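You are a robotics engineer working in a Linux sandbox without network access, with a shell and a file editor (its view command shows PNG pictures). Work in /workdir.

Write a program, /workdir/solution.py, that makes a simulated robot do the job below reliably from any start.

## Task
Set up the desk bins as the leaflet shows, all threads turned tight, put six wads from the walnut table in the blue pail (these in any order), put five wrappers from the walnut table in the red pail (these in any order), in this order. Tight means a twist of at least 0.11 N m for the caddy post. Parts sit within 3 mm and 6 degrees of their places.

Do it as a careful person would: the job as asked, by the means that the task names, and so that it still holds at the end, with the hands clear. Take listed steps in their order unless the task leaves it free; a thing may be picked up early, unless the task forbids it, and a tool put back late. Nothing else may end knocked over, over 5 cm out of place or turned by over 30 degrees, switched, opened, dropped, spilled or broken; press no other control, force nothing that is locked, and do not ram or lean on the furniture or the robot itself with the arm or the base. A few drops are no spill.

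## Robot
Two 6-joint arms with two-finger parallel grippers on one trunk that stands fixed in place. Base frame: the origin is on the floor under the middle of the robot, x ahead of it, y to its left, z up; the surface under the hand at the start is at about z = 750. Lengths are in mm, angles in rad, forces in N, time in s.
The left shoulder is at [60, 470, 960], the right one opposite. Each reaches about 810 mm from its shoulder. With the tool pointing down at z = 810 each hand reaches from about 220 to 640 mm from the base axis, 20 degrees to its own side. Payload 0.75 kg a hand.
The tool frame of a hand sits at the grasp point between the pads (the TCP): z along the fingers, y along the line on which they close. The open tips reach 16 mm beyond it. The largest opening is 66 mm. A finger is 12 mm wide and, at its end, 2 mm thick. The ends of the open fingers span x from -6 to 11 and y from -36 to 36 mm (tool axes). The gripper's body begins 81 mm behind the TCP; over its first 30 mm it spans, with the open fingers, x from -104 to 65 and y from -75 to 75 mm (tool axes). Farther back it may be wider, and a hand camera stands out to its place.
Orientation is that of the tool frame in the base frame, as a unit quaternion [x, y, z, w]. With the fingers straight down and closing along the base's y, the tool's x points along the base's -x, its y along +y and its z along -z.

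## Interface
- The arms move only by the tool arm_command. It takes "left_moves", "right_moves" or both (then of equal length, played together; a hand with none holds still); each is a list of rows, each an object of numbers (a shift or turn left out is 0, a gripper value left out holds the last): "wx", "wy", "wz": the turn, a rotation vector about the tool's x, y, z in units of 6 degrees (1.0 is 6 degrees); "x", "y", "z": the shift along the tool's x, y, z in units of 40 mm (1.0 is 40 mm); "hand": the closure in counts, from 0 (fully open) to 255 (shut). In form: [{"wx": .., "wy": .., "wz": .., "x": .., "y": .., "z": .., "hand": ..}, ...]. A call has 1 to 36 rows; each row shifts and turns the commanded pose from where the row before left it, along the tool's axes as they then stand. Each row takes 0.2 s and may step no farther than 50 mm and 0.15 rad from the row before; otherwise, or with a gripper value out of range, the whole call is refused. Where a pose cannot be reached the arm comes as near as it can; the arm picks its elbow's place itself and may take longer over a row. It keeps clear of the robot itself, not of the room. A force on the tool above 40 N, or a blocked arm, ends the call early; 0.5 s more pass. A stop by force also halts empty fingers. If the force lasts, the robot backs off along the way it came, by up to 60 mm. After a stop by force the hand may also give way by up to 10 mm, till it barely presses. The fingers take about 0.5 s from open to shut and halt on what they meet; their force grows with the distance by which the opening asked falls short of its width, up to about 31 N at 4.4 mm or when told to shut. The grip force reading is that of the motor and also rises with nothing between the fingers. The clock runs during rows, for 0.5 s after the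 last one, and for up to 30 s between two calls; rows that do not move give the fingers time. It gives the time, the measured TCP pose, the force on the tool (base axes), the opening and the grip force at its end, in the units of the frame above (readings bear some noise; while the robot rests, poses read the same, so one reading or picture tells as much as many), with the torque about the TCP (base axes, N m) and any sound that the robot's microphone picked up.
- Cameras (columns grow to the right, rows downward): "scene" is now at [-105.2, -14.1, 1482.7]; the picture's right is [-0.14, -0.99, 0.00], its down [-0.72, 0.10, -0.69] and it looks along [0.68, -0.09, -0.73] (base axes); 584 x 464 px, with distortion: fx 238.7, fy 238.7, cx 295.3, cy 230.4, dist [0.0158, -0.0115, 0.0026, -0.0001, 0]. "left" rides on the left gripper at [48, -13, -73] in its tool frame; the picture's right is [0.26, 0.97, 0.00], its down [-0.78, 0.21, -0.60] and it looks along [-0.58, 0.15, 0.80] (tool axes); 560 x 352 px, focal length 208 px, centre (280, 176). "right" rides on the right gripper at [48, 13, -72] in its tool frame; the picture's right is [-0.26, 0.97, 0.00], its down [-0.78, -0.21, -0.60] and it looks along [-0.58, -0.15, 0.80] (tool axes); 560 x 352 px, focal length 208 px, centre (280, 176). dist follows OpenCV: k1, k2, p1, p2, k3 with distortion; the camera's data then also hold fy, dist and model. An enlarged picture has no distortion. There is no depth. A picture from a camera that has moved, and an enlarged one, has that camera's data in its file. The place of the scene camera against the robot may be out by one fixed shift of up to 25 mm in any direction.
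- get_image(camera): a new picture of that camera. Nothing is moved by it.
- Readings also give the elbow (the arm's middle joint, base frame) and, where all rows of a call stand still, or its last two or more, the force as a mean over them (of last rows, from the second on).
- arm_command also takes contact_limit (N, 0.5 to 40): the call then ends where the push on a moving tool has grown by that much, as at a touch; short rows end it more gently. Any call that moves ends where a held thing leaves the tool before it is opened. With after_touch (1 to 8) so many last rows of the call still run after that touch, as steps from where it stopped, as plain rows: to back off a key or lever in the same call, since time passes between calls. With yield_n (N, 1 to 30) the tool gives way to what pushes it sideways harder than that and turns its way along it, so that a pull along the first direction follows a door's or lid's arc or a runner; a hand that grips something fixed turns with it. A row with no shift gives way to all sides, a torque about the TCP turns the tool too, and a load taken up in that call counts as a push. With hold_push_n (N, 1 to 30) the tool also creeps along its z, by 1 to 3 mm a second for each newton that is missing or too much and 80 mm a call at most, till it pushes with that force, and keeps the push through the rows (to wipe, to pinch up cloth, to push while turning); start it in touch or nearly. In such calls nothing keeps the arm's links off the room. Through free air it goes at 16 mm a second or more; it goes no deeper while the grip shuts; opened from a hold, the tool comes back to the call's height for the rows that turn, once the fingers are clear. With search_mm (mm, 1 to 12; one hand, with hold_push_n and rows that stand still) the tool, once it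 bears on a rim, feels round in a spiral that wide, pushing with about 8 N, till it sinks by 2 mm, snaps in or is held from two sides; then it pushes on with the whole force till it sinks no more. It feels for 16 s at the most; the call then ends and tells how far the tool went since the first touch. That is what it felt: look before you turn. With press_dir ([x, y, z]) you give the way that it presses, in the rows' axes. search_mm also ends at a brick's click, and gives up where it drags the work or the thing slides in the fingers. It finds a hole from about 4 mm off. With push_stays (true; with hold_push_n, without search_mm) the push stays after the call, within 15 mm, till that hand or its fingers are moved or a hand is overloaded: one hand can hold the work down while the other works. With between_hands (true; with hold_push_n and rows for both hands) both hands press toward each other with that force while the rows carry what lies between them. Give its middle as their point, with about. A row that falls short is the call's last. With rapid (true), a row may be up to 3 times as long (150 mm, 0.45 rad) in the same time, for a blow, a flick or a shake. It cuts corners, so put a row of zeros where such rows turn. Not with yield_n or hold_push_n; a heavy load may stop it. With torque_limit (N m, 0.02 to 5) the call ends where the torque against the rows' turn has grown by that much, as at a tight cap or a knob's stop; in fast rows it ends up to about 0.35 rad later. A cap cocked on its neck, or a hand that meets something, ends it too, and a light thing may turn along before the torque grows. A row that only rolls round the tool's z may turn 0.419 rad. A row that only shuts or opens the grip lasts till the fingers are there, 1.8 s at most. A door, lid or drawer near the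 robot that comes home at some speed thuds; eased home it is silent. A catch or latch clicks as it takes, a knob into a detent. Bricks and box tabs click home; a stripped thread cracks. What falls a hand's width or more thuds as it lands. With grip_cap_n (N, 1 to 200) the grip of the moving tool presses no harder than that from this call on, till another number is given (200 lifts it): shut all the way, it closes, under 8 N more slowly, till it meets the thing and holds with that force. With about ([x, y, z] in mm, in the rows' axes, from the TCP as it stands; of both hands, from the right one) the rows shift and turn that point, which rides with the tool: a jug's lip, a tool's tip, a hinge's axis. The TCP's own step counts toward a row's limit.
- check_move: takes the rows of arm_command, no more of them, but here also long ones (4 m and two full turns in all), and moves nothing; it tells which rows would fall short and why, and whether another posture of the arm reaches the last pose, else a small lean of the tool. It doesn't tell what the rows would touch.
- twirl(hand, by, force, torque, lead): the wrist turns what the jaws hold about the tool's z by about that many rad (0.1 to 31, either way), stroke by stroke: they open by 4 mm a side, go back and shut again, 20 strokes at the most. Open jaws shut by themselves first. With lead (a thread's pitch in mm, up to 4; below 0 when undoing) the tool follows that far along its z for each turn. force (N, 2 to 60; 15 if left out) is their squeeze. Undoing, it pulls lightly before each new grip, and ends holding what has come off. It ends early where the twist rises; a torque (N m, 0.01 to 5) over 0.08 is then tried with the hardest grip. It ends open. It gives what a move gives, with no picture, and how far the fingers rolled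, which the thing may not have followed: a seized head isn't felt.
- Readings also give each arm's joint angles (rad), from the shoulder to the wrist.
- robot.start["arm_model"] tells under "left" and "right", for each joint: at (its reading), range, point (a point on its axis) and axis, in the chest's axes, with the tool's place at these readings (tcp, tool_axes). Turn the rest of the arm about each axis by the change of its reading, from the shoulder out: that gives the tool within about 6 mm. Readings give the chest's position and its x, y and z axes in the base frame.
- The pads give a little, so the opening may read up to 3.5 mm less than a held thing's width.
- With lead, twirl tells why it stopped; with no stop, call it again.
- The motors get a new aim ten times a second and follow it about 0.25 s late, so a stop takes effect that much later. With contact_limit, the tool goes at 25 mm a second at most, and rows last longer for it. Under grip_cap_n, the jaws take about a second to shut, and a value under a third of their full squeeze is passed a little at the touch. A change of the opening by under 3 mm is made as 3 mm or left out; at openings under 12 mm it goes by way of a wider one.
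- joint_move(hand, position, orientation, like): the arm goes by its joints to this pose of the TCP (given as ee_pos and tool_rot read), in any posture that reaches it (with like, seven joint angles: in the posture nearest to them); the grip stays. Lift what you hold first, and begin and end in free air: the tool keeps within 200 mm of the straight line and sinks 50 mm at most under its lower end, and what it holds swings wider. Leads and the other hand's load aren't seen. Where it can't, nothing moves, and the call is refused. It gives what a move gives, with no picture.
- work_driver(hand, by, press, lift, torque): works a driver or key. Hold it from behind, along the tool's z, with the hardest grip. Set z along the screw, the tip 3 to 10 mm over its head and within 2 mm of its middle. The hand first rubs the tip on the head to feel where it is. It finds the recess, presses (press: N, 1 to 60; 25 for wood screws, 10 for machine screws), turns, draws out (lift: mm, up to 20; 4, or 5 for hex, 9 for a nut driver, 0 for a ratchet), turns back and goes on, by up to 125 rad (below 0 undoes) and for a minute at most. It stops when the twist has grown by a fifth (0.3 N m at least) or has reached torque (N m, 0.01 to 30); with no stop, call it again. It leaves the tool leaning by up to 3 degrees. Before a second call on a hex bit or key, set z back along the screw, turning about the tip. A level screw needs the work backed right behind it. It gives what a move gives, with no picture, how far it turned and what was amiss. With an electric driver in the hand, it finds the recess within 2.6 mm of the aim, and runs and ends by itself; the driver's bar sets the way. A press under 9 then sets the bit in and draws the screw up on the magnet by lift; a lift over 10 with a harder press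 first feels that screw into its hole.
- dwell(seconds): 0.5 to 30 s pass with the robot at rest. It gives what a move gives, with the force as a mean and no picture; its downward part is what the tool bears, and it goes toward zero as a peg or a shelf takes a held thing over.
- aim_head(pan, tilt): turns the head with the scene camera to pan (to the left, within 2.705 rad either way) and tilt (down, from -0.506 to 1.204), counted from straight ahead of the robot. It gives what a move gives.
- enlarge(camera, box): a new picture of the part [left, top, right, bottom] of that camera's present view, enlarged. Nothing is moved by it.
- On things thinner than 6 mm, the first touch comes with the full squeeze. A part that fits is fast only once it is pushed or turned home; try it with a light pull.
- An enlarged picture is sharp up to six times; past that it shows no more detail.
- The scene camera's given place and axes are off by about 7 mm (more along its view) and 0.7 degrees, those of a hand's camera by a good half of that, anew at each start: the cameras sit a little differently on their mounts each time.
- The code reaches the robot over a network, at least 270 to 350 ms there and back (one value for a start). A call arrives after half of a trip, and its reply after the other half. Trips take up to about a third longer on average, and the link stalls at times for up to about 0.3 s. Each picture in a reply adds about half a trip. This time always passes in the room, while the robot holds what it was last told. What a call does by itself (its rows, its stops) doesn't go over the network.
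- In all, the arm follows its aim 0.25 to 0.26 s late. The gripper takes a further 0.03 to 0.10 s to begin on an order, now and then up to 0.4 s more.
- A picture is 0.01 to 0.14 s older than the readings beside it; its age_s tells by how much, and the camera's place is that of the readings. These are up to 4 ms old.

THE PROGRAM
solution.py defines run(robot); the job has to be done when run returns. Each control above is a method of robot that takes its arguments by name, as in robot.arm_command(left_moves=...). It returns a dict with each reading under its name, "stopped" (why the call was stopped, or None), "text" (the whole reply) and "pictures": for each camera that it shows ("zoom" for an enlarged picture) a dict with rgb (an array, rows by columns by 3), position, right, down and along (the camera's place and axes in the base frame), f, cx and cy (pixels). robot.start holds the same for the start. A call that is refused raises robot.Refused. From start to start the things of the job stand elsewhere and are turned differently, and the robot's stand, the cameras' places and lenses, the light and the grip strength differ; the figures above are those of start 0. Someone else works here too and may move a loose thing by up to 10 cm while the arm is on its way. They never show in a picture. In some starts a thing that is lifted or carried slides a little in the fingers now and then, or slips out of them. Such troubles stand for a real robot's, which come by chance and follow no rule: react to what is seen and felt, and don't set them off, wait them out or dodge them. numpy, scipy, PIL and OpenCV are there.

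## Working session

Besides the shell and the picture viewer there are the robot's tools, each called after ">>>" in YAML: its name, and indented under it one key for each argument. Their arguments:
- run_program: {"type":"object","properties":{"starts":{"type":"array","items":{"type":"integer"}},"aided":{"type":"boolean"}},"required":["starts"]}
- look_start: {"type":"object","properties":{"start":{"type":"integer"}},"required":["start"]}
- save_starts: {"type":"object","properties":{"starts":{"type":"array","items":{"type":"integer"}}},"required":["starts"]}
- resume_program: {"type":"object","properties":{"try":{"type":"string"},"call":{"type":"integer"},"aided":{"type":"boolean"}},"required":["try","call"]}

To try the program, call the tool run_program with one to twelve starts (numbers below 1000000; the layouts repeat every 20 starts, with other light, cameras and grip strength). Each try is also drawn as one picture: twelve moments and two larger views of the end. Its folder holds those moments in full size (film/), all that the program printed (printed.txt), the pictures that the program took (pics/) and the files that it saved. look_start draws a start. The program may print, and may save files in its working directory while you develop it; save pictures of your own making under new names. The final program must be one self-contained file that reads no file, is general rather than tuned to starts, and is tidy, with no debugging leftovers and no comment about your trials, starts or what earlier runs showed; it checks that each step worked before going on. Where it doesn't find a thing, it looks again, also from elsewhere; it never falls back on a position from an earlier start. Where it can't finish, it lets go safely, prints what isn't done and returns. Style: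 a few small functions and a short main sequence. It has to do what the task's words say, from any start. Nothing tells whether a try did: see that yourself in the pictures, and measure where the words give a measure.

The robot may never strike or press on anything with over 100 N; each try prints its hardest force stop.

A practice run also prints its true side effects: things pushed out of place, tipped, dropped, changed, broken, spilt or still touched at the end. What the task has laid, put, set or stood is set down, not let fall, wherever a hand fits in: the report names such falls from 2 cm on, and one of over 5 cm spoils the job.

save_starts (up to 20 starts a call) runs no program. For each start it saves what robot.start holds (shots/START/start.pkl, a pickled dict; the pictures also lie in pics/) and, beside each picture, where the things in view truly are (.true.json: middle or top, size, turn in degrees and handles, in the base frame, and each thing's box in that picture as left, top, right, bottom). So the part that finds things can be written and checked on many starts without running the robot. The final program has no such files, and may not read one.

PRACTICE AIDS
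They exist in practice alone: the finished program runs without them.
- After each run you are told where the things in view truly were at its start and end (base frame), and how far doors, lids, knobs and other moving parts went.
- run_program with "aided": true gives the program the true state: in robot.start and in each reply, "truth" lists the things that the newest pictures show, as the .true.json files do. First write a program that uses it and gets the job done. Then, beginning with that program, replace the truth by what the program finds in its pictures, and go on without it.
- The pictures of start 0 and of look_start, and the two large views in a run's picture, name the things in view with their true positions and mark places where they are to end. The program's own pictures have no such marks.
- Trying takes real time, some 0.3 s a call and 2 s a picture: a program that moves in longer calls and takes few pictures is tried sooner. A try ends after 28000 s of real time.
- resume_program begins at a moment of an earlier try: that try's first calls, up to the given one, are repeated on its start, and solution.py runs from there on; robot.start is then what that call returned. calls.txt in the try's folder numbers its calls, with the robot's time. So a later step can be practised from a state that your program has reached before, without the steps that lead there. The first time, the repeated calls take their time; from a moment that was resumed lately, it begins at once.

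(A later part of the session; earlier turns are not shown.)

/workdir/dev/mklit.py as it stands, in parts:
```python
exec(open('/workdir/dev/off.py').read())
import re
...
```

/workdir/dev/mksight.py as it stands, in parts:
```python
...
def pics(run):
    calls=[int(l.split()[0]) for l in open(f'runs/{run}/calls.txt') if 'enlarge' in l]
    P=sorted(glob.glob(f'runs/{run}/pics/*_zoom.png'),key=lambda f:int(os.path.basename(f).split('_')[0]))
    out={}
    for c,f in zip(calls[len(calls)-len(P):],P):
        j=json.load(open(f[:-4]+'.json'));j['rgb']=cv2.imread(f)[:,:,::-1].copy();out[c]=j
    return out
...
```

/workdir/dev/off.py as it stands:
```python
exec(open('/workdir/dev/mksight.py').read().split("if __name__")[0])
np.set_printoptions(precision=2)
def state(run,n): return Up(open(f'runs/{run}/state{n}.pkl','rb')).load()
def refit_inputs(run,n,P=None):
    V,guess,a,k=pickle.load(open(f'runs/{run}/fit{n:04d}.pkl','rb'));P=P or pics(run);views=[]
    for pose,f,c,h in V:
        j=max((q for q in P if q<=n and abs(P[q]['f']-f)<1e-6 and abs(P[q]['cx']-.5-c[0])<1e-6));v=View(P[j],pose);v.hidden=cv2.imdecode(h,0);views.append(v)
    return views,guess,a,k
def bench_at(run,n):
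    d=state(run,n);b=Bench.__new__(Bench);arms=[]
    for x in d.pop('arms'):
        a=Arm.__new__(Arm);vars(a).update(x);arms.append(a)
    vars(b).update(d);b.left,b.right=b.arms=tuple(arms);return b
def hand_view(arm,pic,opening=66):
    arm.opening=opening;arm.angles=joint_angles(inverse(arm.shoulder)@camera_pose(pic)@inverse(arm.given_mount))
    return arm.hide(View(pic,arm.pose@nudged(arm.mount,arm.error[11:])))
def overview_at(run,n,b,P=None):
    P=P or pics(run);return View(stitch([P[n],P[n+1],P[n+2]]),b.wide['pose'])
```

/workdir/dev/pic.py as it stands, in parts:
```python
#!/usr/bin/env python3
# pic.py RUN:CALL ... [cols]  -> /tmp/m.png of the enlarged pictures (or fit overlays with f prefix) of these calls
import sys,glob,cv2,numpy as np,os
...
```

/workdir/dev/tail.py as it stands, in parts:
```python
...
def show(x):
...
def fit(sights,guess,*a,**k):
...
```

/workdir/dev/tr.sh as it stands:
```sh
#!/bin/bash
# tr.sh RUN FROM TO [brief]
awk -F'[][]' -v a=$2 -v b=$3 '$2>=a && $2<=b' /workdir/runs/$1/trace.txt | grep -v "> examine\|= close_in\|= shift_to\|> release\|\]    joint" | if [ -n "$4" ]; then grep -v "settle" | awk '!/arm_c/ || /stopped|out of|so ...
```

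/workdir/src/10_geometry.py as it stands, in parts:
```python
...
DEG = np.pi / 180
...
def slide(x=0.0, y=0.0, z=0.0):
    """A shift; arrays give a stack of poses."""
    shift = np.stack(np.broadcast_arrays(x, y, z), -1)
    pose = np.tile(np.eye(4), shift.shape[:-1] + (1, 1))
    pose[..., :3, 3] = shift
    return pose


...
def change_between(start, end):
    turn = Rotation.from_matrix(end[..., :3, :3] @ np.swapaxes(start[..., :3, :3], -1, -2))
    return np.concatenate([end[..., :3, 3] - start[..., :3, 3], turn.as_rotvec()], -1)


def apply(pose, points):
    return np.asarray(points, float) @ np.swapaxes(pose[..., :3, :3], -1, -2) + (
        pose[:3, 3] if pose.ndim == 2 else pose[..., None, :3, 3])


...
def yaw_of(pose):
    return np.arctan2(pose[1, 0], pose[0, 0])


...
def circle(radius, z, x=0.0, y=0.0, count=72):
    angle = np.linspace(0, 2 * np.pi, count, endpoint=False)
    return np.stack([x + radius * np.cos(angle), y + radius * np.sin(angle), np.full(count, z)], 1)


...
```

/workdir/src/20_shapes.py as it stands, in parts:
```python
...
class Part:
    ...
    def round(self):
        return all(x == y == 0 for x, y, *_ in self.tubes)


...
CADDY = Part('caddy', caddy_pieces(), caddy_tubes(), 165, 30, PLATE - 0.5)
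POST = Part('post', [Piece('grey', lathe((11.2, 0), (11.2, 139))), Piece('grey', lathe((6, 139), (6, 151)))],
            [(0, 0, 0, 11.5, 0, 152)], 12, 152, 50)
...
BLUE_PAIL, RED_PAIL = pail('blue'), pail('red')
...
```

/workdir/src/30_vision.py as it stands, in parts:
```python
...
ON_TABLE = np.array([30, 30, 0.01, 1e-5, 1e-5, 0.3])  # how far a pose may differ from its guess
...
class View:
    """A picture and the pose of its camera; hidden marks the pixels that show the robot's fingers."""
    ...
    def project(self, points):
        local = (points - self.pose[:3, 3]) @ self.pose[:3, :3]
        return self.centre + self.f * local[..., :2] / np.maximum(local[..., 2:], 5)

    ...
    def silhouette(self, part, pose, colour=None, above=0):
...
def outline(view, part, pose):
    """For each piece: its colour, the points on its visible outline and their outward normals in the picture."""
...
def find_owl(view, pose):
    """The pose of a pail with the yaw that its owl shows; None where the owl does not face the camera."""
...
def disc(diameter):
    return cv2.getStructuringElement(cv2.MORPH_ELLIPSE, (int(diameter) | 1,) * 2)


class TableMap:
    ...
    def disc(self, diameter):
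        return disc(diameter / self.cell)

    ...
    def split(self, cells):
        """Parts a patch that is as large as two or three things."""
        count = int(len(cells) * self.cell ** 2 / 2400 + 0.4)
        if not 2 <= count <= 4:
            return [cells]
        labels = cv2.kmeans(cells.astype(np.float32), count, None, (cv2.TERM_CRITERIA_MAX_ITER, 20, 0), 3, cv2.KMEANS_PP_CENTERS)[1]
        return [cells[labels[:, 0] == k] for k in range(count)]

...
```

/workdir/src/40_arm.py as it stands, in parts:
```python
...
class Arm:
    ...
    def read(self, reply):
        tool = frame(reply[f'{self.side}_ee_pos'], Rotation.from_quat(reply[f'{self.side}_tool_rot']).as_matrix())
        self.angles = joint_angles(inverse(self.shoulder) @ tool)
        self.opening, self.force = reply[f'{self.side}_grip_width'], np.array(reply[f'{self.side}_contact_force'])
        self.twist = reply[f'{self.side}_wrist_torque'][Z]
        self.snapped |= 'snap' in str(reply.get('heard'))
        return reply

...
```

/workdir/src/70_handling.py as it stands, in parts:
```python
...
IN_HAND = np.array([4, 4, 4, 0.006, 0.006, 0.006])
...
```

```bash
cd /workdir && cat dev/mksight.py | head -40; python3 - <<'E'
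exec(open('dev/off.py').read())
import glob,re
rows=[]
for run in ['057_start44','057_start45','057_start46','057_start47','056_start40','056_start41','056_start42','056_start43']:
    L=[l for l in open(f'runs/{run}/trace.txt') if 'fit post' in l]
    n=int(L[0][1:L[0].index(']')])
    P=pics(run)
    views,guess,a,k=refit_inputs(run,n,P)
    v=views[0]
    pose,share=fit([(v,POST)],guess,ON_TABLE)
    ins=v.silhouette(POST,pose,above=50); er=cv2.erode(ins,disc(7)); er2=cv2.erode(ins,disc(25)); out=cv2.dilate(ins,disc(25))-cv2.dilate(ins,disc(7))
    r=(v.rgb[...,0]-v.rgb[...,2]-1)/v.rgb.max(2)
    print(run,n,round(share,2),'edge',np.percentile(r[(er-er2)>0],[10,50,90]),'in',np.percentile(r[er2>0],[10,50,90]),'out',np.percentile(r[out>0],[10,50,90]),'fing',np.median(r[v.hidden>0]))
    print('   any',fit([(v,replace(POST,pieces=[replace(p,colour='any') for p in POST.pieces]))],guess,ON_TABLE)[1], [round(fit([(v,replace(POST,pieces=[replace(p,colour='any') for p in POST.pieces]))],slide(*d)@guess,ON_TABLE)[1],2) for d in ((30,0),(-30,0),(0,30),(0,-30))])
E
```

```text
exec(open('/workdir/dev/lib.py').read())
import json,os
exec(open('/workdir/dev/tail.py').read().replace("open('trace.txt','w')","open('/dev/null','w')"));fit=_fit
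def pics(run):
    calls=[int(l.split()[0]) for l in open(f'runs/{run}/calls.txt') if 'enlarge' in l]
    P=sorted(glob.glob(f'runs/{run}/pics/*_zoom.png'),key=lambda f:int(os.path.basename(f).split('_')[0]))
    out={}
    for c,f in zip(calls[len(calls)-len(P):],P):
        j=json.load(open(f[:-4]+'.json'));j['rgb']=cv2.imread(f)[:,:,::-1].copy();out[c]=j
    return out
if __name__=='__main__':
  D=[]
  for run,st in (('023_start0',198),('023_start4',322),('023_start2',50),('015_start0',49),('013_start4',None),('012_start7',None)):
    fs=glob.glob(f'runs/{run}/state*.pkl')
    if not fs: continue
    d=Up(open(f'runs/{run}/state{st}.pkl' if st else fs[0],'rb')).load();P=pics(run)
    for x in d['arms']:
        x.pop('wide');x.pop('robot');L=[]
        for ang,seen,true in x['sightings']:
            cam=x['shoulder']@joint_frames(ang)[-1]@x['given_mount']
            c=min(P,key=lambda c:np.linalg.norm(np.array(P[c]['position'])-cam[:3,3]));L.append((c,P[c]))
        D.append((run,x,L))
  pickle.dump(D,open('dev/sight023.pkl','wb'));print([(r,x['side'],len(L)) for r,x,L in D])
057_start44 315 0.48 edge [-0.11  0.18  0.24] in [-0.09  0.14  0.21] out [0.38 0.55 0.62] fing 0.2979715
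   any 1.0 [np.float64(0.33), np.float64(0.44), np.float64(0.18), np.float64(0.48)]
057_start45 197 0.79 edge [-0.14 -0.    0.1 ] in [-0.18 -0.1   0.02] out [0.28 0.39 0.43] fing 0.13803716
   any 0.9895833333333334 [np.float64(0.58), np.float64(0.29), np.float64(0.24), np.float64(0.29)]
057_start46 175 1.0 edge [-0.22 -0.09 -0.  ] in [-0.22 -0.13 -0.08] out [0.24 0.35 0.4 ] fing 0.0025914512
   any 1.0 [np.float64(0.19), np.float64(0.29), np.float64(0.39), np.float64(0.25)]
057_start47 238 0.79 edge [-0.19 -0.06  0.13] in [-0.27 -0.14  0.05] out [0.15 0.25 0.38] fing 0.07774467
   any 1.0326086956521738 [np.float64(0.28), np.float64(0.44), np.float64(0.56), np.float64(0.53)]
056_start40 225 0.96 edge [-0.2  -0.1   0.02] in [-0.18 -0.1  -0.04] out [0.04 0.38 0.52] fing 0.053790975
   any 0.946236559139785 [np.float64(0.34), np.float64(0.67), np.float64(0.28), np.float64(0.36)]
056_start41 490 0.58 edge [-0.04  0.04  0.13] in [-0.1  -0.02  0.07] out [0.23 0.34 0.42] fing 0.21733515
   any 0.9761904761904762 [np.float64(0.35), np.float64(0.49), np.float64(0.99), np.float64(0.53)]
056_start42 191 1.0 edge [-0.2  -0.14 -0.06] in [-0.25 -0.16 -0.03] out [0.12 0.36 0.38] fing -0.10237523
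   any 1.0 [np.float64(0.5), np.float64(0.49), np.float64(0.33), np.float64(0.29)]
056_start43 218 0.99 edge [-0.26 -0.15 -0.1 ] in [-0.25 -0.18 -0.14] out [0.05 0.35 0.39] fing -0.014818811
   any 0.9887640449438202 [np.float64(0.34), np.float64(0.29), np.float64(0.45), np.float64(0.54)]
```

```bash
cd /workdir && cat > /tmp/g.py <<'E'
exec(open('dev/off.py').read())
import sys
old=View.mask
def new(self,colour):
    if colour in('grey','lit') and colour not in self.masks:
        hue,sat,val=cv2.split(self.hsv)
        warmth=(self.rgb[...,0]-self.rgb[...,2]-1)/(val+1e-3)
        wood=warmth[(abs(hue-22)<14)&(warmth>0.15)&(warmth<0.7)]
        thr=max(0.08,np.median(np.r_[wood[::7],0])-0.27);self.thr=thr
        self.masks[colour]=((sat<0.42)&(warmth<thr)&(self.hidden==0)).astype(np.uint8)
    return old(self,colour)
for run in sys.argv[1:]:
    P=pics(run);out=[]
    for l in open(f'runs/{run}/trace.txt'):
        if 'fit post' in l or 'fit caddy' in l:
            n=int(l[1:l.index(']')]);part=POST if 'fit post' in l else CADDY
            if n>330 or any(o[0]==n for o in out): continue
            r=[]
            for m in (old,new):
                View.mask=m
                try: views,guess,a,k=refit_inputs(run,n,P)
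                except Exception as e: break
                r.append(fit([(v,part) for v in views],guess,*a,**k))
            if len(r)==2: out.append((n,part.name,r[0][1],r[1][1],np.linalg.norm(change_between(r[0][0],r[1][0])[:3]),views[0].thr))
    c=np.array([o[2:] for o in out if o[1]=='caddy'])
    print(run,'caddy mean',c.mean(0),'maxd',c[:,2].max(),'worst ds',(c[:,1]-c[:,0]).min(),'| post',' '.join(f'{o[2]:.2f}>{o[3]:.2f}({o[4]:.1f},{o[5]:.2f})' for o in out if o[1]=='post'))
E
for r in 057_start44 057_start45 057_start46 057_start47; do python3 /tmp/g.py $r & done; wait; for r in 056_start40 056_start41 056_start42 056_start43; do python3 /tmp/g.py $r & done; wait
```

```text
057_start47 caddy mean [0.91 0.91 0.   0.09] maxd 0.03278458105769056 worst ds -0.0036101083032491488 | post 0.79>0.79(0.0,0.08) 0.43>0.46(3.1,0.12) 0.38>0.43(9.5,0.11) 0.77>0.80(0.0,0.11)
057_start46 caddy mean [0.87 0.87 0.01 0.1 ] maxd 0.0921242551999378 worst ds -0.024390243902439046 | post 1.00>1.00(0.0,0.08) 0.53>0.43(12.4,0.14) 0.23>0.34(17.6,0.15) 0.70>0.75(0.0,0.14)
057_start45 caddy mean [0.9  0.9  0.01 0.11] maxd 0.09379478979258125 worst ds -0.004048582995951455 | post 0.79>0.93(0.0,0.10) 0.18>0.27(25.6,0.08) 0.11>0.15(44.5,0.08) 0.78>0.91(0.0,0.16)
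057_start44 caddy mean [0.82 0.83 0.07 0.1 ] maxd 1.0204079815304425 worst ds -0.008438818565400852 | post 0.48>0.67(0.1,0.20) 0.35>0.48(0.2,0.16)
056_start42 caddy mean [0.88 0.88 0.01 0.1 ] maxd 0.06865624479993575 worst ds 0.0 | post 1.00>1.00(0.0,0.08) 0.62>0.62(0.0,0.10) 0.67>0.67(0.0,0.08)
056_start40 caddy mean [0.88 0.88 0.02 0.12] maxd 0.2215886478927559 worst ds -0.011931454196028257 | post 0.96>0.96(0.0,0.08) 0.82>0.84(0.1,0.14) 0.98>1.00(0.0,0.15)
056_start41 caddy mean [0.86 0.86 0.02 0.12] maxd 0.21086894458168987 worst ds -0.003424657534246478 | post 
056_start43 caddy mean [0.91 0.91 0.01 0.1 ] maxd 0.04165588196696509 worst ds -0.00402684563758382 | post 0.99>0.99(0.0,0.09) 0.15>0.19(111.0,0.13) 0.33>0.33(0.0,0.08) 0.29>0.29(0.0,0.08) 0.26>0.26(0.0,0.08) 0.14>0.12(0.2,0.09) 0.29>0.29(0.0,0.08) 0.33>0.33(0.0,0.08) 0.37>0.37(0.0,0.09) 0.29>0.29(0.0,0.09) 0.27>0.28(0.1,0.08)
```

```bash
cd /workdir && for s in 45 46 47; do echo == $s; grep "is_down\|= tighten" runs/057_start$s/trace.txt | sed 's/ \+/ /g' | cut -c1-150; done; dev/tr.sh 057_start45 357 534 b | grep -v "fit\|release" | cut -c1-150 | head -70
```

```text
== 45
[213] is_down post True 13.3<17.5 [ 0.3 -1.2 13.3 -0.2 0. -0.1] w 20.6
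[245] = tighten right 0.03 -> 0.27 0.0s
[275] is_down knob True 5.6<10.5 [ 0.3 -1.2 5.4 -0.4 -0.2 0.1] w 37.1
[308] is_down blue pail True 16.0<20.5 [-0.1 -1.4 15.8 0.1 0.1 0.1] w 2.9
[312] is_down blue pail True 1.3<9.0 [ 0.5 -1.5 1.1 0.1 0.1 -0. ] w 2.9
[342] is_down red pail True 14.6<20.5 [-0.4 -1.5 14.3 -0.2 0.2 -0.1] w 2.9
[346] is_down red pail True 2.1<9.0 [ 0.5 -1. 1.9 0.1 0.2 -0.2] w 2.9
[556] is_down yellow ring True 6.7<10.5 [-0.6 -1.1 6.1 -0.5 0.2 -0.1] w 9.0
[560] is_down yellow ring True 2.5<9.0 [ 0.2 -1.1 2. -0.4 0.2 -0.2] w 9.0
[604] is_down green ring True 5.7<10.5 [-0.5 -0.5 5.3 0.4 -0.1 -0.2] w 9.4
[608] is_down green ring True 2.1<9.0 [ 0.2 0.3 1.6 0.4 -0.1 -0.1] w 9.4
[654] is_down red sign False 16.1<12.2 [ 2.1 3.7 15.6 0.5 -0.4 0.5] w 2.9
[668] is_down red sign True 6.6<12.2 [-0.4 -0.5 6.3 -0.5 0.2 -0. ] w 2.9
[674] is_down red sign True 3.0<9.0 [-0.7 0.1 2.8 0.1 -0.2 0.2] w 2.9
[722] is_down blue sign True 7.8<12.2 [-0.9 -1.7 7.7 0.1 -0. -0.2] w 2.9
[728] is_down blue sign True 2.0<9.0 [ 0. -1.1 1.9 0.2 0.1 -0.1] w 2.9
== 46
[191] is_down post True 13.2<17.5 [ 0.6 0.8 13.2 0.1 0. -0.1] w 20.7
[229] = tighten right 0.04 -> 0.27 0.0s
[254] is_down knob True 2.9<10.5 [-0.3 0.6 2.9 0.2 -0.1 -0. ] w 37.8
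[287] is_down blue pail True 15.3<20.5 [ 2.9 1.6 15.1 -0.1 0.1 -0.2] w 2.0
[291] is_down blue pail True 1.7<9.0 [-0.2 1.3 1.3 0.3 0.2 -0.1] w 2.0
[321] is_down red pail True 14.5<20.5 [-0.8 -0.9 14.4 -0.2 0.1 0.1] w 2.0
[325] is_down red pail True 1.2<9.0 [-0.1 0.7 0.8 -0.3 0.3 0.2] w 2.0
[504] is_down yellow ring True 7.4<10.5 [ 0.3 0.8 6.8 -0.1 0.6 -0. ] w 8.8
[508] is_down yellow ring True 2.9<9.0 [ 1.1 0.1 2.1 -0.4 0.5 0.1] w 8.8
[552] is_down green ring True 6.7<10.5 [-0. -0.3 6.4 0.1 0.3 -0.1] w 9.7
[556] is_down green ring True 1.7<9.0 [0.1 0.3 1.5 0.2 0.2 0.2] w 9.7
[602] is_down red sign True 7.8<12.2 [-0.9 0.1 7.6 -0.2 0.2 0.2] w 2.9
[608] is_down red sign True 1.3<9.0 [0.1 1.1 1.3 0.1 0. 0.2] w 2.9
[658] is_down blue sign False 13.6<12.2 [ 1.7 -3.1 13.3 -0.4 -0.1 -0.5] w 2.9
[669] is_down blue sign False 13.6<12.2 [ 1.3 -3.5 13.4 -0.4 -0.1 -0.9] w 2.9
[680] is_down blue sign False 14.9<12.2 [ 2.1 -2.7 14.7 -0.3 -0.3 -0.8] w 2.9
[691] is_down blue sign True 6.9<12.2 [ 0. 0.4 6.6 0.5 0.1 -0.5] w 2.9
[697] is_down blue sign True 2.7<9.0 [ 0.3 -0.3 2.6 -0.2 0.1 -0.2] w 2.9
== 47
[257] is_down post True 13.1<17.5 [-1.5 -1.2 13. -0.1 0.2 -0.1] w 20.6
[286] = tighten right 0.03 -> 0.26 0.0s
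[315] is_down knob True 5.6<10.5 [-0.3 0.4 5.5 -0.2 -0.2 0.1] w 36.2
[349] is_down blue pail True 14.9<20.5 [-2.2 0.8 14.5 0.3 0.2 0.2] w 2.4
[353] is_down blue pail True -0.5<9.0 [-1.3 0. -0.7 -0.1 0.1 0.2] w 2.4
[384] is_down red pail True 16.1<20.5 [-0.4 -1.1 15.9 -0.1 0.1 0. ] w 2.6
[388] is_down red pail True 1.9<9.0 [-0.4 -1.5 1.6 -0.1 0.3 -0.2] w 2.6
[593] is_down yellow ring True 5.9<10.5 [-1.4 0.1 5.2 -0.5 0.4 0.4] w 9.4
[597] is_down yellow ring True 5.8<9.0 [-0.3 -0.2 3.4 -1.7 -1.4 0.2] w 9.4
[642] is_down green ring True 6.5<10.5 [-1.2 -1.1 5.9 0.3 0.4 -0.2] w 8.9
[646] is_down green ring True 3.2<9.0 [ 0.7 -0. 2.3 0.8 0.2 -0.3] w 8.9
[698] is_down red sign True 6.4<12.2 [-0.5 -0.5 6.3 -0.1 -0.2 0. ] w 2.9
[704] is_down red sign True 3.0<9.0 [-0.3 0.5 2.9 0.2 0.1 -0. ] w 2.9
[753] is_down blue sign True 7.7<12.2 [-1.6 -1.2 7.5 0.2 0.3 -0.4] w 2.9
[759] is_down blue sign True 1.8<9.0 [-0.8 -0.5 1.7 -0. -0.1 -0.3] w 2.9
[357] checkpoint put the red pail in 357
[357] STEP turn the owls to the front
[357] > sight_owl blue pail
[358] = sight_owl blue pail -> False 0.0s
[358] > lead_to blue pail . <[366.3 83.8 758. ] y-180.0 t0.0>
[358] > close_in left blue pail . <[ 14.5 -54.3 113. ] y15.0 t4.4>
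[361] = examine left blue pail -> True 0.0s
[363] trim [0.0, 0.0] obs [0.46, 0.43]
[366] weigh [0.0, 0.0] -> [-1.04, 0.11]
[369] = lead_to blue pail . <[366.3 83.8 758. ] y-180.0 t0.0> -> True 0.2s
[371] > sight_owl blue pail
[372] = sight_owl blue pail -> True 0.0s
[372] > lead_to blue pail . <[365.9 84.7 758. ] y-93.5 t0.0>
[372] > close_in left blue pail . <[ -0. -56.2 113. ] y-180.0 t4.4>
[375] = examine left blue pail -> True 0.0s
[377] trim [0.0, 0.0] obs [0.56, 0.09]
[380] weigh [0.0, 0.0] -> [-0.78, -0.35]
[383] = lead_to blue pail . <[365.9 84.7 758. ] y-93.5 t0.0> -> True 0.2s
[385] > sight_owl blue pail
[386] = sight_owl blue pail -> True 0.0s
[386] > lead_to blue pail . <[364.3 86.3 758. ] y-93.5 t0.0>
[386] > close_in left blue pail . <[-28.1 -48.7 113. ] y150.0 t4.4>
[389] = examine left blue pail -> True 0.0s
[391] trim [0.0, 0.0] obs [0.54, 0.43]
[394] weigh [0.0, 0.0] -> [-0.45, 0.08]
[397] = lead_to blue pail . <[364.3 86.3 758. ] y-93.5 t0.0> -> True 0.2s
[399] > sight_owl blue pail
[400] = sight_owl blue pail -> True 0.0s
[400] > sight_owl red pail
[401] = sight_owl red pail -> True 0.0s
[401] > lead_to red pail . <[356.7 -76.5 758. ] y-93.5 t0.0>
[401] > close_in right red pail . <[ 14.5 -54.3 113. ] y15.0 t4.4>
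[404] = examine right red pail -> True 0.0s
[406] trim [0.0, 0.0] obs [0.67, -0.34]
[409] weigh [0.0, 0.0] -> [-0.93, 0.01]
[412] = lead_to red pail . <[356.7 -76.5 758. ] y-93.5 t0.0> -> True 0.2s
[414] > sight_owl red pail
[415] = sight_owl red pail -> True 0.0s
[415] > lead_to red pail . <[353.9 -74.9 758. ] y-93.5 t0.0>
[415] > close_in right red pail . <[ -0. -56.2 113. ] y-0.0 t4.4>
[418] = examine right red pail -> True 0.0s
[420] trim [0.0, 0.0] obs [0.49, 0.41]
[423] weigh [0.0, 0.0] -> [-0.76, 0.09]
[426] = lead_to red pail . <[353.9 -74.9 758. ] y-93.5 t0.0> -> True 0.2s
[428] > sight_owl red pail
[429] = sight_owl red pail -> True 0.0s
[429] > lead_to red pail . <[354. -75.1 758. ] y-93.5 t0.0>
[429] > close_in right red pail . <[ 28.1 -48.7 113. ] y-150.0 t4.4>
[432] = examine right red pail -> True 0.0s
[434] trim [0.0, 0.0] obs [0.52, 0.11]
[437] weigh [0.0, 0.0] -> [-0.64, -0.04]
[440] = lead_to red pail . <[354. -75.1 758. ] y-93.5 t0.0> -> True 0.2s
[442] > sight_owl red pail
[443] = sight_owl red pail -> True 0.0s
[443] > lead_to red pail . <[354.7 -73.4 758. ] y-93.5 t0.0>
[443] > close_in right red pail . <[ 0. 56.2 113. ] y0.0 t4.4>
[446] = examine right red pail -> True 0.0s
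[449] trim [-0.1, 0.03] obs [-0.12, -0.0]
[452] weigh [-0.1, 0.03] -> [-0.89, 0.29]
[455] = lead_to red pail . <[354.7 -73.4 758. ] y-93.5 t0.0> -> True 0.2s
[457] > sight_owl red pail
[458] = sight_owl red pail -> True 0.0s
[458] > lead_to red pail . <[354.3 -76.3 758. ] y-93.5 t0.0>
[458] > close_in right red pail . <[ 14.5 -54.3 113. ] y15.0 t4.4>
[461] = examine right red pail -> True 0.0s
[463] trim [0.0, 0.0] obs [0.39, 0.2]
[466] weigh [0.0, 0.0] -> [0.72, -0.22]
[469] = lead_to red pail . <[354.3 -76.3 758. ] y-93.5 t0.0> -> True 0.2s
[471] > sight_owl red pail
[472] = sight_owl red pail -> True 0.0s
```

```bash
cd /workdir && python3 - <<'E'
exec(open('dev/off.py').read())
for run in ['057_start45','057_start46','057_start47']:
    P=pics(run);L=open(f'runs/{run}/trace.txt').read().split('\n');out=[]
    for i,l in enumerate(L):
        if '= sight_owl' in l:
            n=int(l[1:l.index(']')]);part=BLUE_PAIL if 'blue' in l else RED_PAIL
            views,guess,a,k=refit_inputs(run,n,P)
            t=[x for x in L[i-3:i] if 'fit' in x][-1];xyz=np.array(t[t.index('<[')+2:t.index('] y')].split(),float)
            o=find_owl(views[0],slide(*xyz))
            out.append(f"{n}{part.name[0]}:{'-' if o is None else round(yaw_of(o)/DEG,1)}")
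        if 'STEP' in l and out and out[-1]!='|': out.append('|')
    print(run,' '.join(out)); print([l for l in L if 'lead_to blue pail' in l][-1])
E
dev/tr.sh 057_start45 428 443; grep "fit post" runs/057_start4[567]/trace.txt | sed 's/ \+/ /g;s/runs.057_start//;s/.trace.txt//' | awk '{print $1,$NF}' | tr '\n' ' '
```

```text
057_start45 288b:- | 323r:- | 358b:- 372b:-56.2 386b:-90.0 400b:-93.0 401r:-116.3 415r:-98.7 429r:-99.7 443r:-91.0 458r:-86.3 472r:-98.3 486r:-88.9 500r:-98.3 519b:-93.1 520r:-96.8 534r:-94.3 | 633b:-93.2 634r:-93.9 | 739b:-93.2 740r:-94.0 |
[397] = lead_to blue pail . <[364.3  86.3 758. ] y-93.5 t0.0> -> True 0.2s
057_start46 267b:-94.0 | 302r:-93.1 | 336b:-88.4 350b:-89.1 364b:-99.4 378b:-101.4 392b:-88.9 406b:-90.4 420b:-100.0 434b:-92.1 435r:-88.3 449r:-88.8 464r:-98.5 478r:-93.4 | 581b:-92.6 582r:-92.5 | 708b:-92.5 709r:-93.0 |
[431] = lead_to blue pail . <[362.1  81.3 758. ] y-94.3 t0.0> -> True 0.2s
057_start47 331b:-82.9 | 366r:- | 401b:-98.2 415b:-87.4 431b:-86.5 445b:-85.5 459b:-96.8 474b:-89.7 475r:- 489r:-57.9 503r:-96.9 517r:-96.4 531r:-85.9 545r:-95.4 559r:-86.4 573r:-93.5 | 673b:-89.3 674r:-91.0 | 770b:-89.3 771r:-91.5 |
[471] = lead_to blue pail . <[363.2  69.7 758. ] y-91.4 t0.0> -> True 0.2s
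[428] > sight_owl red pail
[429] fit red pail <[354. -75.1 758. ] y-93.5 t0.0> d [ 0.2 -0.2 0. 0. 0. -0. ] share 0.98
[429] = sight_owl red pail -> True 0.0s
[429] > lead_to red pail . <[354. -75.1 758. ] y-93.5 t0.0>
[429] > close_in right red pail . <[ 28.1 -48.7 113. ] y-150.0 t4.4>
[430] arm_c r n=1 p=[ 279.6 -519.7 1077.3] F=[-0.9 1. -0.9] w=65.4 T=-0.04 t=759.0
[431] arm_c r n=12 p=[ 290.4 -110.8 937.6] F=[-2.2 -2.9 0. ] w=65.4 T=-0.04 t=762.2
[432] fit red pail <[352.9 -74.5 758. ] y-99.7 t0.0> d [-1.2 0.6 0. 0. -0. 0. ] share 1.00
[432] = examine right red pail -> True 0.0s
[433] arm_c r n=1 p=[ 290.9 -110.3 937.6] F=[-3.1 -3. -1.1] w=30.6 T=0.04 t=763.8
[434] arm_c r n=4 p=[ 292.9 -107.3 898.7] F=[-0.3 0.5 2.3] w=30.6 T=-0.03 t=765.4
[434] settle [ 0.3 -0.1 -0.2 0.1 -0. 0.3] -> [ 0.3 -0.1 -0.2 0.1 -0. 0.3] 0
[434] trim [0.0, 0.0] obs [0.52, 0.11]
[435] arm_c r n=4 {'contact_limit': 10} p=[ 295. -107.2 870.3] F=[-0.1 1. 1.7] w=30.6 T=-0.03 t=767.4
[436] arm_c r n=1 {'grip_cap_n': 200} p=[ 295.2 -107.4 870. ] F=[0.9 1. 4.8] w=1.9 T=-0.03 t=768.7
[437] arm_c r n=2 p=[ 297.9 -111.7 870.2] F=[1.9 5.9 0.1] w=1.9 T=0.0 t=769.9
[437] weigh [0.0, 0.0] -> [-0.64, -0.04]
[438] arm_c r n=1 p=[ 298.1 -111.9 870.2] F=[ 0.9 0.9 -1.1] w=1.9 T=-0.05 t=770.9
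[439] arm_c r n=1 p=[ 298.3 -112.1 870.4] F=[ 1.4 3.3 -1.7] w=29.9 T=-0.01 t=772.1
[440] arm_c r n=4 p=[ 295.6 -113.8 919.1] F=[ 1.1 1.2 -2.3] w=29.9 T=0.01 t=773.7
[440] = lead_to red pail . <[354. -75.1 758. ] y-93.5 t0.0> -> True 0.2s
[441] arm_c r n=12 p=[ 282.1 -519.1 1084.5] F=[ 2.9 -0.9 1.3] w=29.9 T=0.02 t=777.0
[442] > sight_owl red pail
[443] fit red pail <[354.7 -73.4 758. ] y-93.5 t0.0> d [ 0.6 1.7 0. 0. 0. -0. ] share 0.99
[443] = sight_owl red pail -> True 0.0s
[443] > lead_to red pail . <[354.7 -73.4 758. ] y-93.5 t0.0>
[443] > close_in right red pail . <[ 0. 56.2 113. ] y0.0 t4.4>
45:[197] 0.79 45:[206] 0.68 45:[206] 0.69 45:[206] 0.47 45:[206] 0.17 45:[206] 0.37 45:[206] 0.10 45:[213] 0.63 45:[213] 0.35 45:[213] 0.47 45:[213] 0.22 45:[213] 0.28 45:[213] 0.23 45:[255] 0.73 46:[175] 1.00 46:[184] 0.57 46:[184] 0.56 46:[184] 0.38 46:[184] 0.53 46:[184] 0.35 46:[184] 0.22 46:[191] 0.50 46:[191] 0.45 46:[191] 0.46 46:[191] 0.43 46:[191] 0.47 46:[191] 0.29 46:[239] 0.65 47:[238] 0.79 47:[247] 0.65 47:[247] 0.38 47:[247] 0.58 47:[247] 0.40 47:[247] 0.49 47:[247] 0.39 47:[257] 0.59 47:[257] 0.43 47:[257] 0.44 47:[257] 0.39 47:[257] 0.53 47:[257] 0.41 47:[299] 0.75 
```

```bash
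cd /workdir && cat > /tmp/g2.py <<'E'
exec(open('dev/off.py').read())
ims=[]
for run,n in [('057_start45',206),('057_start46',184),('057_start46',191),('057_start47',247),('057_start47',257)]:
    P=pics(run);views,guess,a,k=refit_inputs(run,n,P)
    t=[l for l in open(f'runs/{run}/trace.txt') if l.startswith(f'[{n}]') and 'fit post' in l][0]
    g=slide(*np.array(t[t.index('<[')+2:t.index('] y')].split(),float))
    ANY=replace(POST,pieces=[replace(p,colour='any') for p in POST.pieces])
    for part in (POST,ANY):
        pose,share=fit([(v,part) for v in views],g,IN_HAND,(4,3,2,1.2));print(run,n,part.colour,show(pose),round(share,2),[round(fit([(v,part)],pose,IN_HAND*1e-3,(1.2,))[1],2) for v in views])
    for v in views:
        im=(255*(np.clip(v.rgb[:,:,::-1],0,255)/255.)**.7).astype(np.uint8);im[v.hidden>0]//=2
        for c,Q,nn in outline(v,POST,pose):
            for u in v.project(apply(pose,Q)):
                if np.all(abs(u)<3000): cv2.circle(im,tuple(int(round(q*16)) for q in u),9,(255,255,255),-1,cv2.LINE_AA,4)
        ims.append(cv2.resize(im,(400,280)))
cv2.imwrite('/tmp/m.png',np.vstack([np.hstack(ims[0:6:2]),np.hstack(ims[1:6:2])]))
E
python3 /tmp/g2.py
```

```text
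057_start45 206 grey <[357.04   2.21 805.64] y0.0 t0.1> 0.84 [np.float64(0.86), np.float64(0.27)]
057_start45 206 any <[360.1    2.19 806.54] y0.0 t0.4> 0.95 [np.float64(1.0), np.float64(0.2)]
057_start46 184 grey <[358.48   3.49 804.57] y0.0 t0.1> 0.56 [np.float64(0.72), np.float64(0.0)]
057_start46 184 any <[356.68   2.46 804.07] y0.0 t0.2> 0.76 [np.float64(0.65), np.float64(0.57)]
057_start46 191 grey <[357.38   3.16 779.12] y-0.0 t0.1> 0.56 [np.float64(0.7), np.float64(0.03)]
057_start46 191 any <[355.64   2.07 778.61] y0.0 t0.1> 0.77 [np.float64(0.66), np.float64(0.5)]
057_start47 247 grey <[360.11 -10.13 799.36] y0.0 t0.4> 0.83 [np.float64(0.98), np.float64(0.17)]
057_start47 247 any <[360.32  -9.93 799.44] y0.0 t0.4> 0.92 [np.float64(0.96), np.float64(0.5)]
057_start47 257 grey <[359.3   -9.82 778.96] y-0.0 t0.0> 0.74 [np.float64(0.83), np.float64(0.2)]
057_start47 257 any <[359.6   -9.54 779.07] y0.0 t0.1> 0.9 [np.float64(0.9), np.float64(0.53)]
```

View /tmp/m.png

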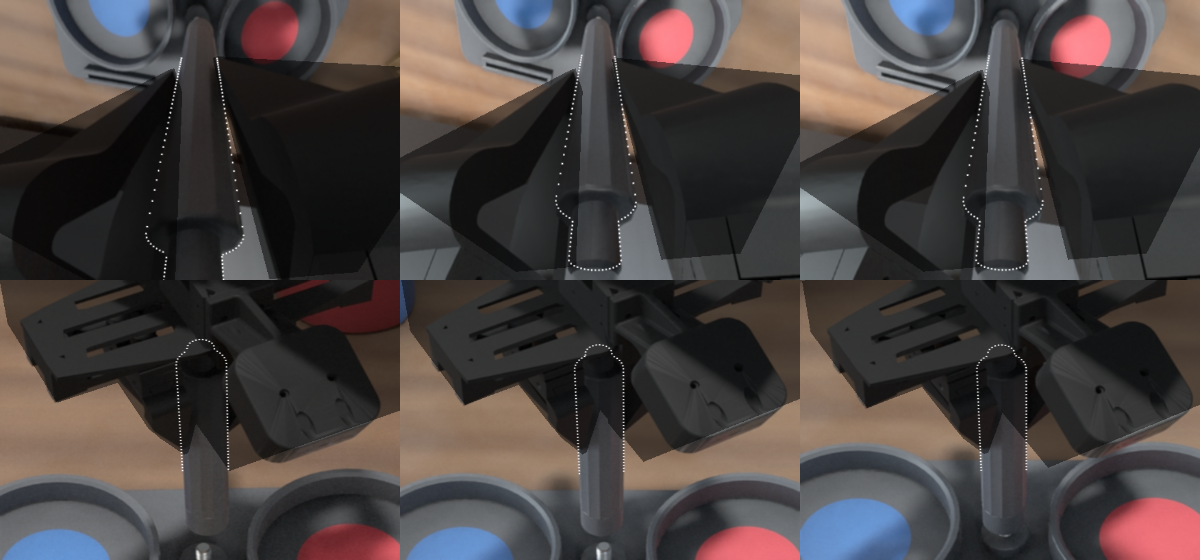

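```bash
cd /workdir && python3 - <<'E'
s=open('/tmp/g.py').read()
a=s.index("        wood=");b=s.index("        self.masks[colour]=")
s=s[:a]+"        thr=np.clip(np.median(np.r_[warmth[self.hidden>0],0]),0.08,0.3);self.thr=thr\n"+s[b:]
s=s.replace("r.append(fit([(v,part) for v in views],guess,*a,**k))","""if part is POST and len(views)==2:
                    guess=slide(*np.array(l[l.index('<[')+2:l.index('] y')].split(),float));a=(IN_HAND,(4,3,2,1.2));part_=replace(POST,sunk=0)
                else: part_=part
                r.append(fit([(v,part_) for v in views],guess,*a,**k))""")
open('/tmp/g.py','w').write(s)
E
for r in 057_start44 057_start45 057_start46 057_start47; do python3 /tmp/g.py $r & done; wait; for r in 056_start40 056_start42 ; do python3 /tmp/g.py $r & done; wait
```

```text
057_start46 caddy mean [0.87 0.87 0.   0.1 ] maxd 0.043628160682340725 worst ds -0.00815660685154973 | post 1.00>1.00(0.0,0.08) 0.58>0.58(0.0,0.08) 0.59>0.59(0.0,0.08) 0.70>0.70(0.0,0.08)
057_start47 caddy mean [0.91 0.91 0.01 0.1 ] maxd 0.12303973159413499 worst ds -0.00917431192660545 | post 0.79>0.79(0.0,0.08) 0.65>0.65(0.0,0.08) 0.63>0.63(0.0,0.08) 0.77>0.77(0.0,0.08)
057_start45 caddy mean [0.9 0.9 0.  0.1] maxd 0.10792861546814313 worst ds -0.008032128514056214 | post 0.79>0.94(0.0,0.14) 0.68>0.68(0.0,0.08) 0.71>0.71(0.0,0.08) 0.78>0.78(0.0,0.08)
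057_start44 caddy mean [0.82 0.84 0.09 0.15] maxd 0.9886202066249848 worst ds -0.022837066315327226 | post 0.48>0.94(0.1,0.30) 0.35>0.80(0.2,0.30)
056_start40 caddy mean [0.88 0.88 0.01 0.09] maxd 0.433895689874809 worst ds -0.004682118949038472 | post 0.96>0.96(0.0,0.08) 0.78>0.78(0.0,0.08) 0.98>0.98(0.0,0.08)
056_start42 caddy mean [0.88 0.88 0.   0.09] maxd 0.04867552623897299 worst ds -0.004310344827586188 | post 1.00>1.00(0.0,0.08) 0.67>0.67(0.0,0.08) 0.67>0.67(0.0,0.08)
```

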